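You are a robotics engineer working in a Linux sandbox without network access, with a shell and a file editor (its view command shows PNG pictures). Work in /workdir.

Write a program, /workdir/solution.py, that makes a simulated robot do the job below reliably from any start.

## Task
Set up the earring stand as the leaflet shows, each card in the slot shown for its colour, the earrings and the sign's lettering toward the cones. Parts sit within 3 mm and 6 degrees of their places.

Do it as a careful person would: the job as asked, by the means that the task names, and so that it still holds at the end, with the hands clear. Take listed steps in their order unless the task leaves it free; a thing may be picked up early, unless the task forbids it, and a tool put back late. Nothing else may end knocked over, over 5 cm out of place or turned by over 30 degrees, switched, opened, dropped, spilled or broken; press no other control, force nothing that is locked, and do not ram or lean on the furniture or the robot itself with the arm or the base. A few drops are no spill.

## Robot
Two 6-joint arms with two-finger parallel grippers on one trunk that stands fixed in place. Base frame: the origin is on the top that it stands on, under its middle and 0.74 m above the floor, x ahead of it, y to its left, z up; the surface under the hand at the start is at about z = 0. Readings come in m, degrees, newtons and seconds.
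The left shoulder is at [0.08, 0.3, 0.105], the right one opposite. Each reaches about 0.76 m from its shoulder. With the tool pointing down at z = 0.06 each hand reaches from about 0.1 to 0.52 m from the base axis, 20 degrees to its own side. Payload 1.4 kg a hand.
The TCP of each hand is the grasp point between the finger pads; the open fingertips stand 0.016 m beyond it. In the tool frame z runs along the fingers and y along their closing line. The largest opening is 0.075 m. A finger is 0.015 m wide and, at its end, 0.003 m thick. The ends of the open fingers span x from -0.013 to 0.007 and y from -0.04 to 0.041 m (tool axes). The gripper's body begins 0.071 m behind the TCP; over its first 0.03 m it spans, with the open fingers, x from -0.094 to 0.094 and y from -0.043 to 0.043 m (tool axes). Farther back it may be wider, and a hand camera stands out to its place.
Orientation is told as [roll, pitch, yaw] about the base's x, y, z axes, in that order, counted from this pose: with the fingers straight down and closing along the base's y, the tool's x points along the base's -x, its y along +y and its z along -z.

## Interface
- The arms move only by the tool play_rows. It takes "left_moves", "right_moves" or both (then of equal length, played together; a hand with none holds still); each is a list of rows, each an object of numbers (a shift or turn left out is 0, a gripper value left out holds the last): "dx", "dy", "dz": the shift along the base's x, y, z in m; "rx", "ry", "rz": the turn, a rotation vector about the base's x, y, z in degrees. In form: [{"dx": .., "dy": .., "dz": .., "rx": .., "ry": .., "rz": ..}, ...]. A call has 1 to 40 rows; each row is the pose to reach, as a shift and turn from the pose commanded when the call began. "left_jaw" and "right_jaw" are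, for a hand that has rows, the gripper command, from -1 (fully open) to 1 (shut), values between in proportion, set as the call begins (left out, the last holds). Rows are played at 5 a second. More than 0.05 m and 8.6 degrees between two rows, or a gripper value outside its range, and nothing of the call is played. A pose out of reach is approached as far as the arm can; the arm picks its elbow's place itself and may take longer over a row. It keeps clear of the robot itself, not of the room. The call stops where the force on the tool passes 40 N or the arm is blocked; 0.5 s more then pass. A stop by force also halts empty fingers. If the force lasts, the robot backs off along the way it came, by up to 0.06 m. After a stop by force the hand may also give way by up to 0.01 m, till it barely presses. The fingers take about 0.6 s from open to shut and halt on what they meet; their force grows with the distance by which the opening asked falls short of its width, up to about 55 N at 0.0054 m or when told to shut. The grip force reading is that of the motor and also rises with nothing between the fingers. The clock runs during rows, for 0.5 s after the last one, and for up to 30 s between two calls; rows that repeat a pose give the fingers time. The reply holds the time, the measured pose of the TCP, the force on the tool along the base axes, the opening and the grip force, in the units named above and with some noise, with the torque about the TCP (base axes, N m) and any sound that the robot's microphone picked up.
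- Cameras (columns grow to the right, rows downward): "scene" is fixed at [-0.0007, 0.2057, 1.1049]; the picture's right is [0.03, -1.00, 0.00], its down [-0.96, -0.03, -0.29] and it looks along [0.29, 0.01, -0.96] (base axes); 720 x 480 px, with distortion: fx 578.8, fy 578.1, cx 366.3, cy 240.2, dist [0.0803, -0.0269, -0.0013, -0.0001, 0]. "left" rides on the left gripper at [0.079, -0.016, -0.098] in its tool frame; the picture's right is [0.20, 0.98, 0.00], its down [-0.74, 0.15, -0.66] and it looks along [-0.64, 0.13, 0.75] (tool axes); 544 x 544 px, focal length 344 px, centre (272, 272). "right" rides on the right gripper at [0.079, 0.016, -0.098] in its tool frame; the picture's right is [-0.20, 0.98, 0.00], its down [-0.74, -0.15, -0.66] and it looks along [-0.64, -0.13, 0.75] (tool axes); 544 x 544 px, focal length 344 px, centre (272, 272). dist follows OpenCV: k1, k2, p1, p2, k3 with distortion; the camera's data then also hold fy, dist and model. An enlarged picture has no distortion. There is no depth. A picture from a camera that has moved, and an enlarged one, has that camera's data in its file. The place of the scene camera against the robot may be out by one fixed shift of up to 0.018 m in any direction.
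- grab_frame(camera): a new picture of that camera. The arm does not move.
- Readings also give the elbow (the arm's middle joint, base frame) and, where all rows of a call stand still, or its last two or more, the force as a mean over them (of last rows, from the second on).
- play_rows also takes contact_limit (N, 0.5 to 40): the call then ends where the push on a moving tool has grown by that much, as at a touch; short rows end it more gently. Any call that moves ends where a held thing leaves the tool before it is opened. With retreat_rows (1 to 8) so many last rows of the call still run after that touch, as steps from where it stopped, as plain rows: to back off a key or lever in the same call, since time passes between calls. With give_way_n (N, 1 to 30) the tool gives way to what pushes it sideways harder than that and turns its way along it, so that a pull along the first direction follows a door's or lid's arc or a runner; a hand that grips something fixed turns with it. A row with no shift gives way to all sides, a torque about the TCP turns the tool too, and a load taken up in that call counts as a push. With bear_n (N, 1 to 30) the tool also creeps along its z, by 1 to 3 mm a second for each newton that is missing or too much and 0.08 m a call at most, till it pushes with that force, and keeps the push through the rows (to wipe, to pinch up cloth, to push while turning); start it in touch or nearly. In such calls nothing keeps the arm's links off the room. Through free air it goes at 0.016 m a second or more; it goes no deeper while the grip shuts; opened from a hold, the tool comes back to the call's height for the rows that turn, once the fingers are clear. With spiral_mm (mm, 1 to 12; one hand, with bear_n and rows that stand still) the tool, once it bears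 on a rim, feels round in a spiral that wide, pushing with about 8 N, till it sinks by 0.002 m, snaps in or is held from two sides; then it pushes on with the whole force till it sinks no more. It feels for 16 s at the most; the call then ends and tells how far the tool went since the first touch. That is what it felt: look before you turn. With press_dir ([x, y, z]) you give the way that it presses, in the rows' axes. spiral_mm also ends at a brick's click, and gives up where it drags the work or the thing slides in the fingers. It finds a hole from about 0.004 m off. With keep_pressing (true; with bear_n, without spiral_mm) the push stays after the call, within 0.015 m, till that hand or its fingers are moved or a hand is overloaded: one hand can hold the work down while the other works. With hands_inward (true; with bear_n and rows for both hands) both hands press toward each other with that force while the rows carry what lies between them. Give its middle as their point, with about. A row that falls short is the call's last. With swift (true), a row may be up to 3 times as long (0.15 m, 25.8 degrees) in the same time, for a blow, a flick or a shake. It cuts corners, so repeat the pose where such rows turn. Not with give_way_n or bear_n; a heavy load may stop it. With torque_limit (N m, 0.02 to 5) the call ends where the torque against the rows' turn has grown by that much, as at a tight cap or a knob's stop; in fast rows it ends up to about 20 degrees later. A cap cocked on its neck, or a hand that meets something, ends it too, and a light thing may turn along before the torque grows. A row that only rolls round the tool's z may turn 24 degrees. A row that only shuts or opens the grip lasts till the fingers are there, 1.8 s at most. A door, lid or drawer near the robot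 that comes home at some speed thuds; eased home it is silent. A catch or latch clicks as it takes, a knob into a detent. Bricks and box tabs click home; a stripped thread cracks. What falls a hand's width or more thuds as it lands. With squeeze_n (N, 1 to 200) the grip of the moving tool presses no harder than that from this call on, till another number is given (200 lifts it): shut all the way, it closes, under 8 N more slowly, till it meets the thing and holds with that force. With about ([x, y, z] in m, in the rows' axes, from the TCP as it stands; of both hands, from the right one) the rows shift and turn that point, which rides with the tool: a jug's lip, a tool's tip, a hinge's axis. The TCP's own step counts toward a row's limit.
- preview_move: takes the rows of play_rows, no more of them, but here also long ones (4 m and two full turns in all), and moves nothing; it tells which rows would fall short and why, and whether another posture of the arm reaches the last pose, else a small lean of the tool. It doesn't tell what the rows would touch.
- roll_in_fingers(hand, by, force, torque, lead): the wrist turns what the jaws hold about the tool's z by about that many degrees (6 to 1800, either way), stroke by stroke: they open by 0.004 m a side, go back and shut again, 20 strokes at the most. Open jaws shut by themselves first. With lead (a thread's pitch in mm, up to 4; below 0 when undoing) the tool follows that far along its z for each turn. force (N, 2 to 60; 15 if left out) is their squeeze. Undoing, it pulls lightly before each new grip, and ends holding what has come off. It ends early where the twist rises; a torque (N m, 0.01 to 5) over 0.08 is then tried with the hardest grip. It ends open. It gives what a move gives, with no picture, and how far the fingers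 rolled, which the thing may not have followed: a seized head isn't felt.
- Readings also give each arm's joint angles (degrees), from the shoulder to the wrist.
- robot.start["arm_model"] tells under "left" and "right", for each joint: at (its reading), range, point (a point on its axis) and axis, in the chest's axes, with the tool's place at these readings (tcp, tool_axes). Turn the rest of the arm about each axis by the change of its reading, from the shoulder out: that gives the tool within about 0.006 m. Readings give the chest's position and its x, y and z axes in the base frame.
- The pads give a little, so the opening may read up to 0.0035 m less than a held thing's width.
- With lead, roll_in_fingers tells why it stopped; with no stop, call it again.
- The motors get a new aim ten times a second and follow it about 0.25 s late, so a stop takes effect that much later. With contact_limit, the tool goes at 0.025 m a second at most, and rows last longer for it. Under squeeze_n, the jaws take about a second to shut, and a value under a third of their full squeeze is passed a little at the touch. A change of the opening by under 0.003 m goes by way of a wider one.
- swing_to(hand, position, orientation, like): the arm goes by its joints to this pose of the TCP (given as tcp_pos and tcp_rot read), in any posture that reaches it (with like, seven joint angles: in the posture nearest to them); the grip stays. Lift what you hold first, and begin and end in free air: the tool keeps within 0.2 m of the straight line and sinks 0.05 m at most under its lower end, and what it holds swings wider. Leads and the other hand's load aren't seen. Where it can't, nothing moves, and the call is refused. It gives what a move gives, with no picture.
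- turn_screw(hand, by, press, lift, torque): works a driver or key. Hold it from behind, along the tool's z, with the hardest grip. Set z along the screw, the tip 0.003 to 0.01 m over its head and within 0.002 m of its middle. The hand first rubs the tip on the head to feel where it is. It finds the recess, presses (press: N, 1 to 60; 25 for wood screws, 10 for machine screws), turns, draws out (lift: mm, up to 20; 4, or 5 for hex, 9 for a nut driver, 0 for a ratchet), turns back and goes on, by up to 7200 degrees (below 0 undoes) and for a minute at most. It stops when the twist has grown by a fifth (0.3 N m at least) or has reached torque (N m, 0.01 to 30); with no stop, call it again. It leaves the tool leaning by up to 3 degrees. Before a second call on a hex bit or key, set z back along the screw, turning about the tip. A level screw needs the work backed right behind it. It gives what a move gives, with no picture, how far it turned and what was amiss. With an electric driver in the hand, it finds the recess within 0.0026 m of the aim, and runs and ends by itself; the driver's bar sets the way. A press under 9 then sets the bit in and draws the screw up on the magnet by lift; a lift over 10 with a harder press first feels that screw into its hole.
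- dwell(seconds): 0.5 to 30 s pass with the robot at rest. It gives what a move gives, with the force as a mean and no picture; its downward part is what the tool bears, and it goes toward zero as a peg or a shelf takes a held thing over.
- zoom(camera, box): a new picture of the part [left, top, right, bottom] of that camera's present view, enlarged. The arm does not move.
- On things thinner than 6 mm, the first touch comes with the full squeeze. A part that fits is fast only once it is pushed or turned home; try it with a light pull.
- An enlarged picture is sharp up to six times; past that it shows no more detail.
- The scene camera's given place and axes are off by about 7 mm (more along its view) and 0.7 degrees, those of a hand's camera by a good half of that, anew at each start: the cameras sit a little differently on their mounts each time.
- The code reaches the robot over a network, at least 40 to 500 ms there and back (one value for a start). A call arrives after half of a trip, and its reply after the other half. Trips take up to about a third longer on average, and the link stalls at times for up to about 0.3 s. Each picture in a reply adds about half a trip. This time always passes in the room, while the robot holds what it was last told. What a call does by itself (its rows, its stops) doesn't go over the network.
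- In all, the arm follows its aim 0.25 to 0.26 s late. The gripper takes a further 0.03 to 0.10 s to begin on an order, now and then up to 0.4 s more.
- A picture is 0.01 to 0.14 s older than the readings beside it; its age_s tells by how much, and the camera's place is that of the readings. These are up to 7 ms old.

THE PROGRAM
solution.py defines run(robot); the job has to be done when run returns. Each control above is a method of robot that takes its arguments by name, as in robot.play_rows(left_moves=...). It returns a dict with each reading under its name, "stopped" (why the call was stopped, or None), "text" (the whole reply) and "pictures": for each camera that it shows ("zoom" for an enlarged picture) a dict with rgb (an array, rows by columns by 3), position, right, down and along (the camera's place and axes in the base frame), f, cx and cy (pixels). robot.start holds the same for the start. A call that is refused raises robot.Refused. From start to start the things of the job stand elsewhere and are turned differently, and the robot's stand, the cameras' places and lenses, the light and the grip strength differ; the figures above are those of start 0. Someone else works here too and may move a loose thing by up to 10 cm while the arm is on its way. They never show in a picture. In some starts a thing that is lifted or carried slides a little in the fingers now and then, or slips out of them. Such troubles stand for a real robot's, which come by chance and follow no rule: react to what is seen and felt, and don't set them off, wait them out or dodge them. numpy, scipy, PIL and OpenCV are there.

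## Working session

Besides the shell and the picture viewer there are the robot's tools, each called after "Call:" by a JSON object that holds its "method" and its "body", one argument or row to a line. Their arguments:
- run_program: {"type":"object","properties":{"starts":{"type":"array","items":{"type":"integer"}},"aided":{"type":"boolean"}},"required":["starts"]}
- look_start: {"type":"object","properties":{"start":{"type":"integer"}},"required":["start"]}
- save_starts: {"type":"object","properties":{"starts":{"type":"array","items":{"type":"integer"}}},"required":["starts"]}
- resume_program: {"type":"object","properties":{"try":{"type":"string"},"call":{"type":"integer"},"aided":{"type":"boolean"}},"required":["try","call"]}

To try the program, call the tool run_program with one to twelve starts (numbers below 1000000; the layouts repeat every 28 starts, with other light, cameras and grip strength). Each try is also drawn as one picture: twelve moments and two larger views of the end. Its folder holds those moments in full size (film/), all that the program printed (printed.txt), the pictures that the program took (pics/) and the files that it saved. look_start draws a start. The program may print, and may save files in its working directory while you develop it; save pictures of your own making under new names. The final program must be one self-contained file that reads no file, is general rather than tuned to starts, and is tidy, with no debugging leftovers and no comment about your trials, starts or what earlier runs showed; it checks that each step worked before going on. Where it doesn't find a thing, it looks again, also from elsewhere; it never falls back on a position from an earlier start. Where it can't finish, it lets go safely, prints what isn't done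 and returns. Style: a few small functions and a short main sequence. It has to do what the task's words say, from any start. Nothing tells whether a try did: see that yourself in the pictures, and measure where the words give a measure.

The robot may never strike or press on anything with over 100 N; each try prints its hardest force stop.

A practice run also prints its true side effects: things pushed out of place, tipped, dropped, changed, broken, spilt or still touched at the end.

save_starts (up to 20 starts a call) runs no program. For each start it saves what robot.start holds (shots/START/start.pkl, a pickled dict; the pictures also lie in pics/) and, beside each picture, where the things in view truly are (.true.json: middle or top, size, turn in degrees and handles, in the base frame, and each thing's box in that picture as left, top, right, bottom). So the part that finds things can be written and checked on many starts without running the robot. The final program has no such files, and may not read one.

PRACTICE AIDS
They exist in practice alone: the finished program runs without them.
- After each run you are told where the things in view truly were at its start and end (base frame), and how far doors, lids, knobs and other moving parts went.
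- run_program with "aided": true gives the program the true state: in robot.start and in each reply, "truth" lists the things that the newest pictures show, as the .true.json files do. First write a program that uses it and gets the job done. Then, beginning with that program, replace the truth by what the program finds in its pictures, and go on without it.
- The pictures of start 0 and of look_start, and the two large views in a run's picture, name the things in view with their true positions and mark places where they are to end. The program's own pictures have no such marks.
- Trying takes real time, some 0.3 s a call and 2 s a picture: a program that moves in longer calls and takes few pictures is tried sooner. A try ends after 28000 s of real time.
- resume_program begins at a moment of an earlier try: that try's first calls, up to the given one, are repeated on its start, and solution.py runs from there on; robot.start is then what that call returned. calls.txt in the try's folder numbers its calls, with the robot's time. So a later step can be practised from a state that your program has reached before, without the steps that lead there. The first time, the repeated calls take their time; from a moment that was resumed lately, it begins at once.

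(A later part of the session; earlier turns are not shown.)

```bash
cd /workdir/src; cat p7_act.py truth.py overlay.py debug.py x5.py build.sh
```

```text
# ---------------------------------------------------------------- moving and looking

def play(bench, arm, poses, **options):
    """Sends the tool through these poses, given as the motors would read them."""
    rows = change(arm.aim, np.array(poses)) / [1, 1, 1, RAD, RAD, RAD]
    rows = [dict(zip(("dx", "dy", "dz", "rx", "ry", "rz"), map(float, row))) for row in rows]
    try:
        reply = bench.robot.play_rows(**{arm.name + "_moves": rows}, **options)
    except bench.robot.Refused as refusal:
        raise Trouble(f"a move was refused: {refusal}")
    for each in bench.arms:
        each.read(reply)
    arm.aim = arm.reading if reply["stopped"] else poses[-1]
    if reply["stopped"]:
        raise Trouble(f"the {arm.name} arm was stopped: {reply['stopped']}")


def set_jaws(bench, arm, opening, **options):
    play(bench, arm, [arm.aim], **{arm.name + "_jaw": float(np.clip(1 - 2 * opening / FULL_OPENING, -1, 1))}, **options)


def follow(bench, arm, path, gaps):
    """Goes along a path of postures, slowly at its ends and where it is narrow."""
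    lengths = norm(np.diff(path, axis=0) * JOINT_REACH, axis=1) + 1e-6
    run = np.cumsum(lengths)
    stride = np.clip(np.r_[0.008, gaps[1:-1], 0.008], 0.006, 0.04)[1:]
    stride = (stride + 0.35 * abs(run[:, None] - run)).min(1).clip(None, 0.01 + 0.5 * run)
    tools = joint_frames(arm.side, path)[-1]
    steps = change(tools[:-1], tools[1:])
    effort = np.maximum.reduce([lengths / stride, norm(steps[:, :3], axis=1) / 0.04, norm(steps[:, 3:], axis=1) / (7 * RAD)])
    clock = np.r_[0, np.cumsum(effort)]
    ticks = np.linspace(0, clock[-1], int(clock[-1]) + 2)[1:]
    poses = list(joint_frames(arm.side, np.transpose([np.interp(ticks, clock, joint) for joint in path.T]))[-1])
    poses = line(arm.aim, poses[0], 0.04) + poses[1:]
    while poses:
        turned = norm(change(arm.aim, np.array(poses[:40]))[:, 3:], axis=1) > 150 * RAD
        count = turned.argmax() if turned.any() else 40
        play(bench, arm, poses[:count])
        poses = poses[count:]


def line(A, B, stride):
    step = change(A, B)
    count = int(max(norm(step[:3]) / stride, norm(step[3:]) / min(5 * stride, 8 * RAD))) + 1
    return [changed(A, step * (i + 1) / count) for i in range(count)]


def travel(bench, arm, goal, short=0.0):
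    """Goes to a posture by a free way, or stops that much short of it."""
    if joint_room(goal) < 0:
        raise Trouble("the goal is out of reach")
    path, gaps = find_path(bench, arm, goal)
    k = norm((path - goal) * JOINT_REACH, axis=1) >= short
    count = np.flatnonzero(k)[-1] + 1 if k.any() else 0
    if count > 1:
        follow(bench, arm, path[:count], gaps[:count])


def nudge(bench, arm, T, stride=0.006):
    """Changes the command by as much as the tool is off pose T."""
    q = arm.solve(T)
    if joint_room(q) < -1:
        raise Trouble("the goal is out of reach")
    play(bench, arm, line(arm.aim, changed(arm.aim, change(arm.reading, joint_frames(arm.side, q)[-1])), stride))


def off_by(A, B, points):
    return apply(A, points) - apply(B, points)


def settle(bench, arm, T, points, within, tries=4):
    """Corrects until these points of the tool are within so much of where pose T has them."""
    for _ in range(tries):
        error = norm(off_by(arm.pose(), T, points) * [1, 1, 0.4], axis=1).max()
        if error < within:
            break
        nudge(bench, arm, T)
    return norm(off_by(arm.pose(), T, points), axis=1).max()


def hand_view(bench, arm):
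    picture = bench.robot.grab_frame(camera=arm.name)["pictures"][arm.name]
    return View(picture, arm.camera, bench.things + arm.fingers, bench.arms)


def scene_view(bench, point=None, radius=0.2):
    """An enlarged picture of the scene camera around a point, or of its whole view."""
    whole = View(bench.overview, bench.camera, [], [])
    middle, half = whole.size / 2, whole.size / 2
    if point is not None:
        point = apply(inv(bench.camera.pose()), np.array([point]))[0]
        half = half * np.clip(radius * whole.f / point[2] / half[1], 1 / 6, 1)
        middle = np.clip(whole.project(point), half, whole.size - half)
    picture = bench.robot.zoom(camera="scene", box=[int(v) for v in (*(middle - half), *(middle + half))])["pictures"]["zoom"]
    return View(picture, bench.camera, bench.things + [f for arm in bench.arms for f in arm.fingers], bench.arms)


def observe(bench, view, *wanted):
    """Corrects the belief by a picture. Tells for each thing that should show how well it matched."""
    things = [thing for thing in bench.placed() if len(thing.shape.edges) and thing is not bench.table]
    match = align(view, [thing for thing in things if thing.seen])
    for thing in things:
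        if not thing.seen or thing in wanted and match.get(thing, 1) < GOOD_MATCH:
            match.update(align(view, [thing]))
    for thing, quality in match.items():
        thing.seen |= quality > GOOD_MATCH
    return match


def vantage(bench, arm, points, distance, berth=0.03, unlike=()):
    """A free posture from which the hand's camera has a good view of these points."""
    q = random_postures(40000)
    cameras = arm.base.pose() @ joint_frames(arm.side, q)[-1] @ arm.camera.pivot
    target = np.mean(points, 0)
    local = np.einsum("nji,nj->ni", cameras[:, :3, :3], target - cameras[:, :3, 3])
    slopes = local[:, :2] / np.maximum(local[:, 2:], 1e-3)
    costs = 4 * norm(slopes - [0, -0.3], axis=1) + 5 * abs(np.log(np.maximum(local[:, 2], 1e-3) / distance))
    costs += 2 * norm((q - arm.q) * JOINT_REACH, axis=1) + 2 * (1 + cameras[:, 2, 2])
    for posture in unlike:
        costs += np.clip(3 - norm(q - posture, axis=1) / 30, 0, None)
    k = np.argsort(costs)[:150]
    k = k[clearance(bench, arm, q[k]) >= berth][:25]
    if not len(k):
        raise Trouble("no place to look from was found")
    for i in k:
        costs[i] += 5 * hidden(bench, cameras[i, :3, 3], points).mean()
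    return q[k[costs[k].argmin()]]


def hidden(bench, eye, points):
    """Which of the points have something well before them, seen from the eye."""
    depth = np.full(len(points), np.inf)
    for thing in bench.placed():
        back = inv(thing.pose())
        depth = np.minimum(depth, thing.shape.cast((back @ np.r_[eye, 1])[:3], (points - eye) @ back[:3, :3].T)[0])
    return (1 - depth) * norm(points - eye, axis=1) > 0.03


def park(bench, arm):
    """Folds the arm up, as far from the stand as there is room."""
    q = np.array([[arm.side * heading, -70, 150, 20, 0, 0] for heading in range(-30, 91, 15)], float)
    far = norm(arm.frames(q)[-1][:, :2, 3] - bench.plinth.pose()[:2, 3], axis=1)
    best = q[np.argmax(np.minimum(far, 0.5) - abs(q[:, 0]) / 2000 + 20 * clearance(bench, arm, q, skip=bench.arms))]
    if norm(best - arm.q) > 20:
        travel(bench, arm, best)


# ---------------------------------------------------------------- handling a part

Seat = namedtuple("Seat", "pose supports")
FINGERTIPS = np.array([[0, 0, 0.016], [-0.02, 0, -0.01]])


def best_opening(bench, arm, q, width):
    """The opening around a part that leaves the fingers most room."""
    openings = np.minimum(width + np.array([0.005, 0.008, 0.012, 0.018, 0.026]), FULL_OPENING)
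    gaps = clearance(bench, arm, np.tile(q, (len(openings), 1)), openings, skip=bench.arms + [arm.load])
    return openings[np.argmax(np.minimum(gaps, (openings - width) / 2) + 0.05 * openings)]


def take(bench, part, arm, grip):
    """Closes the hand on the part, wherever that is."""
    def goal():
        return part.pose() @ grip.pose

    set_jaws(bench, arm, best_opening(bench, arm, arm.solve(goal()), grip.width))
    travel(bench, arm, arm.solve(goal()), short=0.06)
    if observe(bench, hand_view(bench, arm), part).get(part, 1) < GOOD_MATCH:
        raise Trouble(f"the {part.name} isn't where it was")
    travel(bench, arm, arm.solve(goal()))
    if settle(bench, arm, goal(), FINGERTIPS, 0.001, 3) > 0.004:
        raise Trouble(f"the hand didn't get to the {part.name}")
    off = change(EYE, inv(arm.pose()) @ goal()) * [1, 0, 1, 0, 1, 0]
    set_jaws(bench, arm, 0, squeeze_n=40)
    if not grip.width - 0.005 < arm.opening < grip.width + 0.003:
        raise Trouble(f"the hand missed the {part.name}")
    part.put(arm, twist(off), (1, 0.4, 1, 0.7, 1.5, 0.7), inv(grip.pose))
    arm.load, arm.width = part, grip.width


def let_go(bench, arm):
    opening = best_opening(bench, arm, arm.q, arm.width)
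    arm.load = None
    set_jaws(bench, arm, opening)


def step_back(bench, arm):
    """Takes the hand a little way from what it is near."""
    q = waypoints(arm, arm.q, 60)
    q = q[joint_room(q) > 3]
    gaps = clearance(bench, arm, q)
    travel(bench, arm, q[np.argmax(np.minimum(gaps, 0.025) - 0.1 * norm((q - arm.q) * JOINT_REACH, axis=1))])


def pick_up(bench, part, step):
    take(bench, part, step.arm, step.grip)
    nudge(bench, step.arm, shift(z=part.lift) @ step.arm.pose())


def hand_over(bench, part, step):
    giver = part.parent
    travel(bench, giver, step.meeting)
    take(bench, part, step.arm, step.grip)
    let_go(bench, giver)
    step_back(bench, giver)
    park(bench, giver)


def seat_pose(bench, part, seat):
    """Where the part belongs, given how its supports truly stand."""
    pose = bench.plinth.pose() @ seat.pose
    if not seat.supports:
        return pose
    mates = apply(pose, part.kind.mates)
    moves = np.array([apply(thing.pose() @ inv(thing.frame()), mate[None])[0] - mate for thing, mate in zip(seat.supports, mates)])
    across = mates[1] - mates[0]
    return changed(pose, np.r_[moves.mean(0), np.cross(across, moves[1] - moves[0]) / (across @ across)])


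def insert(bench, part, seat, turn):
    """Feels the held part into its seat."""
    arm, kind = part.parent, part.kind

    def tool(height, aside=(0, 0)):
        return shift(z=height) @ seat_pose(bench, part, seat) @ shift(*aside) @ turn @ inv(part.pose()) @ arm.pose()

    def height():
        return off_by(part.pose(), seat_pose(bench, part, seat) @ turn, kind.mates)[:, 2].max()

    travel(bench, arm, arm.solve(tool(kind.rise)), short=0.025)
    observe(bench, hand_view(bench, arm), part)
    travel(bench, arm, arm.solve(tool(kind.rise)))
    mates = apply(inv(arm.pose()) @ part.pose(), kind.mates)
    for attempt in range(12):
        if attempt % 3 == 0:
            observe(bench, hand_view(bench, arm), part)
            observe(bench, scene_view(bench, part.pose()[:3, 3]), part)
        aside = rng.normal(size=2) * 0.1 * MM * attempt
        settle(bench, arm, tool(kind.rise - 0.002, aside), mates, 0.0004)
        above = arm.aim
        play(bench, arm, line(above, shift(z=kind.depth - 0.007 - height()) @ above, 0.003))
        if height() < kind.depth - 0.004:
            play(bench, arm, line(arm.aim, shift(z=-0.002 - height()) @ arm.aim, 0.004))
            if height() < 0.003:
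                return
        play(bench, arm, line(arm.aim, shift(z=0.003) @ above, 0.006))
    raise Trouble(f"the {part.name} didn't go in")


def set_down(bench, part, seat, turn):
    arm = part.parent
    insert(bench, part, seat, turn)
    part.put(bench.plinth, seat.pose, part.kind.play)
    let_go(bench, arm)
    step_back(bench, arm)
    observe(bench, hand_view(bench, arm), part)

def from_truth(b, T, k=1):
    fl = lambda c, a, z=0: shift(c[0], c[1], z) @ rot('z', a)
    by = lambda n: [x for x in T if x['name'] == n]
    F = np.array((1, 1, .1, .05, .05, .7))
    p = by('slate plinth')[0]; b.plinth.put(None, fl(p['centre'], p['yaw']), F)
    g = by('earring sign')[0]; b.part_board.put(None, fl(g['centre'], g['yaw']) @ shift(0, -0.039), F)
    g = by('green display card')[0]; CB = fl(g['centre'], g['yaw']) @ shift(0.084, -0.069); b.card_board.put(None, CB, F)
    b.leaflet.put(None, fl(CB[:2, 3] + [0.263, 0.285], -90), (10, 10, .1, .1, .1, 3))
    b.add('walls', Shape((None, [box((400, 500), (-2000, 2000), (0, 900)), box((-900, 500), (885, 1000), (0, 900)), box((-900, 500), (-900, -330), (0, 80))]))).put(None, shift(*CB[:3, 3]), np.zeros(6))
    for t, x in zip(b.sides, (-.075, .069)): t.put(b.part_board, shift(x, .109, .029) @ rot('z', 90), (.5, 1.5, .4, .3, 1.5, .5)); t.lift = .024
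    b.sign.put(b.part_board, shift(0, .039, .009), (1.5, .7, .3, 2, .2, .5)); b.sign.lift = .018
    for i, c in enumerate('orange pink yellow white green black red blue'.split()):
        b.cards[c].put(b.card_board, shift(CARD_X[i % 4] * MM, -.005 + .08 * (i // 4), .012), (1, 1, .3, 4, .3, 1)); b.cards[c].lift = .018
    for t, x in zip(b.rails, by('slotted rail')):
        X = shift(*x['centre']) @ rot('z', x['yaw']) @ shift(z=-.013)
        t.put(None, X, (1, 1, 1, 1 + x['tilt'], .3 + x['tilt'] / 3, .7))
    for t, x in zip(b.cones, by('ring cone')):
        if x['tilt'] < 30: t.put(None, fl(x['centre'], 0, x['centre'][2] - .027), (1, 1, .5, .1, .1, 0))
        else: t.put(None, shift(*x['centre']) @ rot('z', x['yaw']) @ rot('y', 90) @ shift(z=-.027), (2, 2, 2, 10, 10, 0))
    for t in (b.plinth, b.part_board, b.card_board): t.seen = True
def seats_of(b, k):
    sd = sorted([t for t in b.sides if t.parent is b.plinth], key=lambda t: t.pivot[0, 3]); rl = sorted([t for t in b.rails if t.parent is b.plinth], key=lambda t: -t.pivot[2, 3])
    if k == 'side': S = [Seat(shift(x * MM, .02, .022), ()) for x in SIDE_X]
    elif k == 'cone': S = [Seat(shift(x * MM, -.066, .022), ()) for x in PEG_X]
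    elif k in ('lower', 'upper', 'sign'): S = [Seat(dict(lower=shift(0, -.018, .045), upper=shift(0, .03, .095), sign=shift(0, .068, .1775))[k], sd)]
    else:
        i = 'yellow blue orange black red white green pink'.split().index(k)
        S = [Seat(shift(CARD_X[i % 4] * MM, .03 - .048 * (i // 4), .109 - .05 * (i // 4)), [rl[i // 4]] * 2)]
    return [s for s in S if not any(t.parent is b.plinth and np.allclose(t.pivot, s.pose) for t in b.things)]
def jobs_of(b): return [(b.sides,'side'),(b.sides,'side'),(b.rails,'lower'),(b.rails,'upper')]+[([b.cards[c]],c) for c in 'yellow blue orange black red white green pink'.split()]+[([b.sign],'sign'),(b.cones,'cone'),(b.cones,'cone')]
def overlay(view, things, s=1.5):
    im = cv2.resize((255 * (view.image[..., ::-1] / 255.) ** 0.7).astype(np.uint8), None, fx=s, fy=s, interpolation=cv2.INTER_CUBIC)
    scene = view.scene(); things = [t for t in things if t in scene]
    e = outline(view, scene, things, 5)
    if len(e.points):
        r, w = measure(view, e, contrast(view, scene, e, 1.5), 2)
        for u, a, b in zip(e.pixels, r, w):
            cv2.circle(im, tuple(int(x) for x in ((u + 0.5) * s - 0.5) * 16), 16, (0, 255, 0) if b > 0.2 and abs(a) < 1 else (0, 0, 255), -1, cv2.LINE_AA, 4)
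    return im

# ================= DEBUG
import pickle, time, traceback
np.set_printoptions(precision=2, suppress=True, linewidth=200)
DBG = dict(n=0, goal=None, views=[], t0=time.time(), calls=0)
def log(*a): print('[%d|%.0f|%.0f]' % (DBG['calls'], time.time() - DBG['t0'], time.process_time()), *a, flush=True)
def _wrap(name, before=None, after=None):
    f = globals()[name]
    def g(*a, **k):
        if before: before(*a, **k)
        r = f(*a, **k)
        if after: after(r, *a, **k)
        return r
    globals()[name] = g
def _rel(b):
    if not DBG['goal']: return ''
    part, seat, turn = DBG['goal']
    S = seat_pose(b, part, seat); X = inv(S) @ part.pose() @ inv(turn)
    return 'rel %s' % (change(EYE, X) / UNITS)
def _obs(m, b, view, *wanted):
    DBG['n'] += 1; DBG['calls'] += 1
    cv2.imwrite('ov%03d.jpg' % DBG['n'], overlay(view, [t for t in b.placed() if t is not b.table]), [1, 88])
    DBG['views'].append(dict(n=DBG['n'], rgb=view.image.astype(np.uint8), f=view.f, c=view.centre, T=view.camera.pose(), cam=view.camera.name,
        things=[(t.name, t.pose(), t.parent.name if t.parent else None) for t in view.things if t.pivot is not None], spheres=[a.spheres() for a in b.arms]))
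    log('  ov%d' % DBG['n'], view.camera.name, ' '.join('%s%s%.0f' % ('*' * (t in wanted), t.name[:4], x * 100) for t, x in m.items()), _rel(b))
_wrap('observe', after=_obs)
_play = play
def play(b, arm, poses, **o):
    r0 = b.robot.play_rows
    DBG['calls'] += 1
    try: _play(b, arm, poses, **o)
    finally:
        r = DBG['reply']
        log('    ', arm.name[0], len(poses), o or '', 'lag', change(poses[-1], arm.reading) / UNITS, 'F', r[arm.name + '_wrist_force'], 'op %.1f %.0f' % (arm.opening * 1e3, r[arm.name + '_gripper_force']), _rel(b), r['stopped'] or '', r.get('sound') or '', *[l for l in r['text'].split('\n') if 'ound' in l or 'heard' in l])
_read = Arm.read
def _rd(self, reply): DBG['reply'] = reply; _read(self, reply)
Arm.read = _rd
def _ins(b, part, seat, turn): DBG['goal'] = part, seat, turn; log('INSERT', part.name)
_wrap('insert', before=_ins)
def _tk(b, part, arm, grip): DBG['goal'] = None; log('TAKE', part.name, arm.name, 'at', grip.pose[:3, 3] * 1e3, 'z', grip.pose[:3, 2], 'x', grip.pose[:3, 0])
_wrap('take', before=_tk)

def run(robot):
    b = Bench(robot); from_truth(b, robot.start['truth'])
    try:
        for arm in b.arms:
            back = Thing(b.belief, 'b', Shape((GREY, [box((-2000, 2000), (-2000, 2000), (300, 310))]))).put(arm, EYE, np.zeros(6))
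            log(align(View(robot.start['pictures'][arm.name], arm.camera, arm.fingers + [back], []), arm.fingers).values())
        for arm in b.arms:
            for q in (arm.q + [0, -25, 20, -2, 0, 0], [0, -25, 95, 65, 0, 0]):
                p = straight(arm.q, np.array(q, float)); follow(b, arm, p, np.full(len(p), 0.03))
        for arm in b.arms: park(b, arm)
        observe(b, scene_view(b))
        for arm, board in zip(b.arms, (b.part_board, b.card_board)):
            seen = []
            for t in (board, b.plinth, b.plinth, board):
                seen.append(vantage(b, arm, apply(t.pose(), box((-.08, .08), (-.08, .08), [.02])), 0.28, 0.039, seen))
                travel(b, arm, seen[-1]); observe(b, hand_view(b, arm))
            park(b, arm)
        for parts, k in jobs_of(b)[:NJOBS]:
            parts = [p for p in parts if p.parent is not b.plinth and p.pivot is not None]
            (route, choice, cost), part = min([(plan_route(b, p, seats_of(b, k)), p) for p in parts], key=lambda r: r[0][2])
            log('ROUTE', k, [s.arm.name for s in route], cost)
            park(b, b.other(route[0].arm))
            pick_up(b, part, route[0])
            observe(b, hand_view(b, route[0].arm), part)
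            observe(b, scene_view(b, part.pose()[:3, 3], 0.12), part)
            for step in route[1:]: hand_over(b, part, step)
            set_down(b, part, *choice)
            observe(b, scene_view(b, b.plinth.pose()[:3, 3] + [0, 0, 0.06], 0.17), part)
    except Exception: log(traceback.format_exc())
    pickle.dump(DBG['views'], open('views.pkl', 'wb'))
NJOBS = 6
#!/bin/bash
# usage: build.sh [extra files...]  (no args = final)
cd /workdir/src; cat p[1-9]_*.py "$@" > /workdir/solution.py; python -c "import ast;ast.parse(open('/workdir/solution.py').read())" && wc -l /workdir/solution.py
```

```bash
cd /workdir/src; cat t4.py sim.py fake.py t3.py t1.py; ls ../dev ../runs ../v | head -150
```

```text
exec(open('/workdir/src/sim.py').read())
exec(open('x5.py').read())
DBG=dict(views=[]);import traceback
def log(*a): print('%.0f'%(time.time()-t0),R.rows,R.calls,*a)
def align(*a): return {}
_t=take
def take(b,p,a,g): R.width=g.width;_t(b,p,a,g)
NJOBS=15
for s in map(int,sys.argv[1:]):
    t0=time.time();R=Fake(s);run(R)
exec(open('/workdir/src/fake.py').read())
class Fake:
    class Refused(Exception): pass
    def __init__(s,n):
        s.start=dict(R0(n).start);s.start['truth']=truth_of(n);s.r={k:v for k,v in s.start.items() if k!='pictures'};s.r['stopped']=None;s.rows=0;s.calls=0
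        s.T={}
        for h in ('left','right'):
            a,b,c=s.r[h+'_tcp_rot'];s.T[h]=shift(*s.r[h+'_tcp_pos'])@rot('z',c)@rot('y',b)@rot('x',a)@DOWN
    def play_rows(s,**k):
        s.calls+=1
        for h in s.T:
            if h+'_moves' in k:
                R=np.array([[r[c] for c in ('dx','dy','dz','rx','ry','rz')] for r in k[h+'_moves']]);s.rows+=len(R)
                P=np.array([s.T[h]]+[changed(s.T[h],r*[1,1,1,RAD,RAD,RAD]) for r in R]);d=change(P[:-1],P[1:])
                assert len(R)<=40 and norm(d[:,:3],axis=1).max()<.05 and norm(d[:,3:],axis=1).max()<8.6*RAD,(len(R),d)
                s.T[h]=P[-1];s.r[h+'_tcp_pos']=P[-1][:3,3];s.r[h+'_tcp_rot']=Rotation.from_matrix((P[-1]@DOWN)[:3,:3]).as_euler('xyz',True)
                if h+'_jaw' in k: s.r[h+'_opening']=(1-k[h+'_jaw'])/2*.075 if k[h+'_jaw']<1 else s.width
        return s.r
    def grab_frame(s,camera): return dict(pictures={camera:s.start['pictures'][camera]})
    def zoom(s,camera,box): return dict(pictures={'zoom':s.start['pictures'][camera]})
import glob,pickle,time,sys,json
for f in sorted(glob.glob('/workdir/src/p[1-9]_*.py')): exec(compile(open(f).read(),f,'exec'))
sys.path.insert(0,'/workdir/dev');from mont import mont
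np.set_printoptions(precision=2,suppress=True,linewidth=170)
exec(open('/workdir/src/truth.py').read())
class R0:
    def __init__(s,n): s.start=pickle.load(open(f'/workdir/shots/{n}/start.pkl','rb'))
def truth_of(s):
    T=[]
    for k in (s,s+28):
        try: t=json.load(open(f'/workdir/shots/{k}/pics/000_scene.true.json'))['things']
        except: continue
        if len(t)>len(T):T=t
    return T
def setq(arm,q,op=None):
    arm.q=np.array(q,float);arm.torques=weight_torques(arm.side,arm.q);arm.memo=(None,None);arm.reading=joint_frames(arm.side,arm.q)[-1]
    if op is not None: arm.opening=op
exec(open('/workdir/src/fake.py').read())
for s in map(int,sys.argv[1:]):
    t0=time.time();b=Bench(R0(s));from_truth(b,truth_of(s));out=[]
    if s==0: print(time.time()-t0,[(t.name,len(t.kind.grips.pose),len(t.kind.filling)) for t in b.things if t.kind],len(b.arms[0].hand),len(b.arms[0].offers[0]))
    for a in b.arms: setq(a,[40*a.side,-70,150,20,0,0])
    jobs=[(b.sides,'side'),(b.sides,'side'),(b.rails,'lower'),(b.rails,'upper')]+[([b.cards[c]],c) for c in 'yellow blue orange black red white green pink'.split()]+[([b.sign],'sign'),(b.cones,'cone'),(b.cones,'cone')]
    S={k:list(v) for k,v in SEATS.items()}
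    for parts,k in jobs:
        parts=[p for p in parts if p.parent is not b.plinth and p.pivot is not None]
        if not parts: continue
        res=[(plan_route(b,p,S[k]),p) for p in parts]
        (route,seat,cost),p=min(res,key=lambda r:r[0][2])
        if route is None: out.append('%-6s'%'XXXX');seat=(S[k][0],EYE)
        else: out.append('%-6s'%(''.join(st.arm.name[0] for st in route)+'%.0f'%cost))
        S[k]=[x for x in S[k] if x is not seat[0]];p.put(b.plinth,seat[0],np.zeros(6))
    print('%2d'%s,*out,'%.0fs'%(time.time()-t0),flush=True)
import glob
for f in sorted(glob.glob('/workdir/src/p[1-4]_*.py')): exec(compile(open(f).read(),f,'exec'))
import pickle,time,sys
sys.path.insert(0,'/workdir/dev');from mont import mont
np.set_printoptions(precision=2,suppress=True,linewidth=170)
o=pickle.load(open('../runs/007_start9/e3.pkl','rb'));st=pickle.load(open('../shots/9/start.pkl','rb'))
B=Belief();arms={h:Arm(B,h,st) for h in ('left','right')}
fl=lambda x,y,a,z=0:shift(x,y,z)@rot('z',a)
FL=(4,4,.1,.05,.05,2)
T=[Thing(B,'plinth',PLINTH).put(None,fl(.294,.043,-92),FL),Thing(B,'pb',PART_BOARD).put(None,fl(.339,.355,-90),FL),Thing(B,'cb',CARD_BOARD).put(None,fl(.339,-.26,-90),FL)]
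T+=[Thing(B,'side',SIDE).put(T[1],shift(x,.109,.029)@rot('z',90),(1,2,.5,.3,2,.5)) for x in (-.075,.069)]
T+=[Thing(B,'sign',SIGN).put(T[1],shift(0,.039,.009),(2,1,.5,3,.2,.5)),Thing(B,'rail',RAIL).put(None,fl(.309,.355,-90,.009),FL),Thing(B,'cone',CONE).put(None,fl(.155,-.084,0),(4,4,1,0,0,0))]
T+=[Thing(B,c,CARDS[c]).put(T[2],shift(CARD_X[i%4]*MM,-.005+.08*(i//4),.012),(1,1,.3,4,.3,1)) for i,c in enumerate('orange pink yellow white green black red blue'.split())]
for t in T[:3]:t.seen=True
table=Thing(B,'table',TABLE).put(None,EYE,np.zeros(6))
ALLT=T+[table]+[f for a in arms.values() for f in a.fingers]
for h,a in arms.items():
    v=View(st['pictures'][h],a.camera,a.fingers+[Thing(B,'b',Shape((GREY,[box((-2000,2000),(-2000,2000),(300,310))]))).put(a,EYE,np.zeros(6))],[])
    print(align(v,a.fingers).values(),B.x[a.camera.block]/UNITS,np.sqrt(np.diag(B.cov))[a.camera.block]/UNITS)
for h,tag,q,r,pic in o:
    for a in arms.values(): a.read(r)
    if pic is None: continue
    a=arms[h];t0=time.time();v=View(pic,a.camera,ALLT,arms.values())
    rel=lambda:inv(T[0].pose())@a.pose()
    M=adjoint(inv(a.pose()))@(a.motion()-T[0].motion());sd=np.sqrt(np.diag(M@B.cov@M.T))/UNITS
    X=rel();m=align(v,[t for t in T if t.seen])
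    for t in T:
        if not t.seen: m.update(align(v,[t]))
    for t in m: t.seen|=m[t]>GOOD_MATCH
    print(h[0],tag,change(EYE,inv(X)@rel())/UNITS,sd,'%.1fs'%(time.time()-t0),' '.join('%s%.0f'%(t.name[:3],x*100) for t,x in m.items()))
for a in arms.values():
    for b in (a.base.block,a.camera.block): print(B.x[b]/UNITS,np.sqrt(np.diag(B.cov))[b]/UNITS)
    for b in (a.zero,a.sag,a.play): print(B.x[b]/RAD,np.sqrt(np.diag(B.cov))[b]/RAD)
for t in T: print(t.name,B.x[t.block]/UNITS)
../dev:
ba.py
ba1.pkl
ba1.py
e1.py
e2.py
e3.py
e4.py
err1.py
f1.py
f2.py
feas.py
g1.py
g2.pkl
g2.py
kin.py
mont.py
plan0.py
rect.py
s9.py
shapes.py
vis.py

../runs:
003_start0
004_start0
005_start32
006_start37
007_start9
008_start0
008_start11
008_start16
008_start2
008_start23
008_start26

../v:
a.png
b.png
full6.png
leaf6.png
m0.png
m1.png
m2.png
```

View /workdir/start0/pics/000_scene.png

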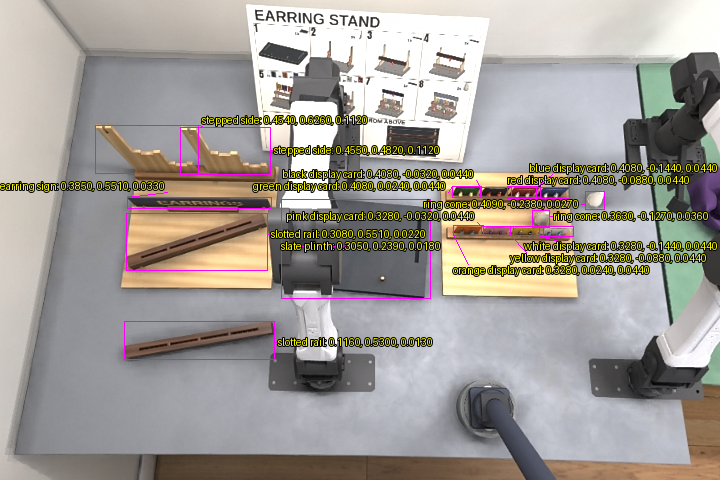

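```bash
cd /workdir/src; ./build.sh overlay.py truth.py debug.py x5.py
```

```text
1282 /workdir/solution.py
```

Call:
{"method": "run_program", "body": {
  "starts": [9],
  "aided": true
}}

```text
start 9: the program ran to its end; ended at 312 s after 187 calls; force stops 0; side effects: show side0 is still touched; picture: runs/009_start9/film.png
truly, at the start (base frame, m): slate plinth middle [0.294, 0.043, 0.018], turned -92.0 degrees; stepped side middle [0.447, 0.43, 0.112], turned 0.0 degrees; slotted rail middle [0.309, 0.355, 0.022], turned -90.0 degrees; ring cone middle [0.155, -0.084, 0.027], turned 11.0 degrees; stepped side middle [0.447, 0.286, 0.112], turned 0.0 degrees; slotted rail middle [0.192, 0.347, 0.019], turned 79.0 degrees; ring cone middle [0.461, -0.146, 0.036], turned 123.0 degrees; red display card middle [0.408, -0.288, 0.044], turned -90.0 degrees; white display card middle [0.328, -0.344, 0.044], turned -90.0 degrees; green display card middle [0.408, -0.176, 0.044], turned -90.0 degrees; pink display card middle [0.328, -0.232, 0.044], turned -90.0 degrees; yellow display card middle [0.328, -0.288, 0.044], turned -90.0 degrees; blue display card middle [0.408, -0.344, 0.044], turned -90.0 degrees; orange display card middle [0.328, -0.176, 0.044], turned -90.0 degrees; black display card middle [0.408, -0.232, 0.044], turned -90.0 degrees; earring sign middle [0.377, 0.355, 0.033], turned -90.0 degrees
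truly, at the end (base frame, m): slate plinth middle [0.294, 0.043, 0.018], turned -92.0 degrees; stepped side middle [0.321, 0.161, 0.126], turned -92.0 degrees; slotted rail middle [0.309, 0.355, 0.022], turned -90.0 degrees; ring cone middle [0.155, -0.084, 0.027], turned 11.0 degrees; stepped side middle [0.311, -0.078, 0.107], turned -92.0 degrees; slotted rail middle [0.192, 0.347, 0.019], turned 80.0 degrees; ring cone middle [0.461, -0.146, 0.036], turned 123.0 degrees; red display card middle [0.408, -0.288, 0.044], turned -90.0 degrees; white display card middle [0.328, -0.344, 0.044], turned -90.0 degrees; green display card middle [0.408, -0.176, 0.044], turned -90.0 degrees; pink display card middle [0.328, -0.232, 0.044], turned -90.0 degrees; yellow display card middle [0.328, -0.288, 0.044], turned -90.0 degrees; blue display card middle [0.408, -0.344, 0.044], turned -90.0 degrees; orange display card middle [0.328, -0.176, 0.044], turned -90.0 degrees; black display card middle [0.408, -0.232, 0.044], turned -90.0 degrees; earring sign middle [0.377, 0.355, 0.033], turned -90.0 degrees
1.29  0.37  0.67 -0.16] F [-1.1, -0.6, -0.1] op 5.2 51 rel [ 0.55 -1.02 21.05 -0.2  -0.01  0.03]  
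[174|635|47]      l 1  lag [-1.86 -0.36 -1.76  0.37  0.58 -0.34] F [0.7, 0.1, 0.6] op 5.2 51 rel [ 0.32 -0.12 20.58  0.12 -0.03 -0.2 ]  
[175|639|47]      l 4  lag [-0.36  0.14  4.01  0.02 -0.02 -0.31] F [-1.1, 0.3, 3.7] op 5.2 51 rel [ 0.16  2.13 16.59  0.71 -0.35 -0.18]  
[176|643|47]      l 3  lag [-0.86  1.04 -2.96  0.29  0.38 -0.31] F [-0.5, 0.6, -0.9] op 5.2 51 rel [-1.31  0.66 21.97  0.23 -0.03 -0.17]  
[177|646|47]      l 1  lag [-1.27  0.88 -2.76  0.39  0.55 -0.23] F [-0.7, 0.5, -1.1] op 5.2 51 rel [-2.18 -0.67 21.28 -0.15  0.09  0.1 ]  
[178|648|47]      l 1  lag [-0.57  0.62 -1.81  0.2   0.51 -0.33] F [1.3, -1.5, 1.8] op 5.2 51 rel [-1.49  0.94 22.07  0.09 -0.23 -0.1 ]  
[179|650|47]      l 1  lag [-0.57  0.21 -1.69  0.05  0.52 -0.36] F [0.7, -0.1, -0.4] op 5.2 51 rel [-2.29  0.27 21.18 -0.   -0.15  0.14]  
[180|653|47]      l 4  lag [ 0.63 -1.19  3.59 -0.5   0.02 -0.35] F [-0.5, 0.4, 4.1] op 5.2 50 rel [-0.34  2.34 16.21  0.52 -0.68  0.16]  
[181|657|47]      l 3  lag [-1.37  0.81 -3.99  0.05  0.72 -0.26] F [0.0, -0.2, -1.5] op 5.2 51 rel [-3.02 -1.16 21.57 -0.26 -0.1   0.22]  
[182|659|47]      l 1  lag [-1.78  1.26 -3.63  0.46  0.56 -0.14] F [-0.4, 1.7, -0.3] op 5.2 51 rel [-1.    0.89 21.61  0.22  0.39  0.15]  
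[183|661|47]      l 1  lag [-1.68  1.53 -3.29  0.55  0.55 -0.16] F [0.1, 0.8, -1.0] op 5.2 51 rel [ 0.47  0.37 21.32 -0.    0.1  -0.21]  
[184|663|47]      l 1  lag [-1.72  1.54 -3.06  0.65  0.64 -0.27] F [-0.6, 0.2, -0.5] op 5.2 51 rel [-0.1   0.41 21.18 -0.12  0.1  -0.1 ]  
[185|665|47]      l 1  lag [-1.52  1.02 -2.39  0.42  0.56 -0.03] F [-0.6, -0.3, -0.1] op 5.2 51 rel [ 0.55  1.36 21.74  0.13 -0.23  0.34]  
[186|669|47]      l 4  lag [-0.72  1.12  2.65  0.41  0.17  0.07] F [-1.9, -0.3, 2.5] op 5.2 51 rel [ 0.17  2.93 16.11  0.56 -0.22  0.46]  
[187|672|47]      l 3  lag [-0.82  1.52 -4.69  0.48  0.46  0.04] F [0.3, 0.2, -0.4] op 5.2 50 rel [ 0.08  1.7  22.25  0.16 -0.11  0.31]  
[187|672|47] Traceback (most recent call last):
  File "solution.py", line 1278, in run
    set_down(b, part, *choice)
    ~~~~~~~~^^^^^^^^^^^^^^^^^^
  File "solution.py", line 1165, in set_down
    insert(bench, part, seat, turn)
    ~~~~~~^^^^^^^^^^^^^^^^^^^^^^^^^
  File "solution.py", line 1220, in g
    r = f(*a, **k)
  File "solution.py", line 1160, in insert
    raise Trouble(f"the {part.name} didn't go in")
<run_path>.Trouble: the side didn't go in
```

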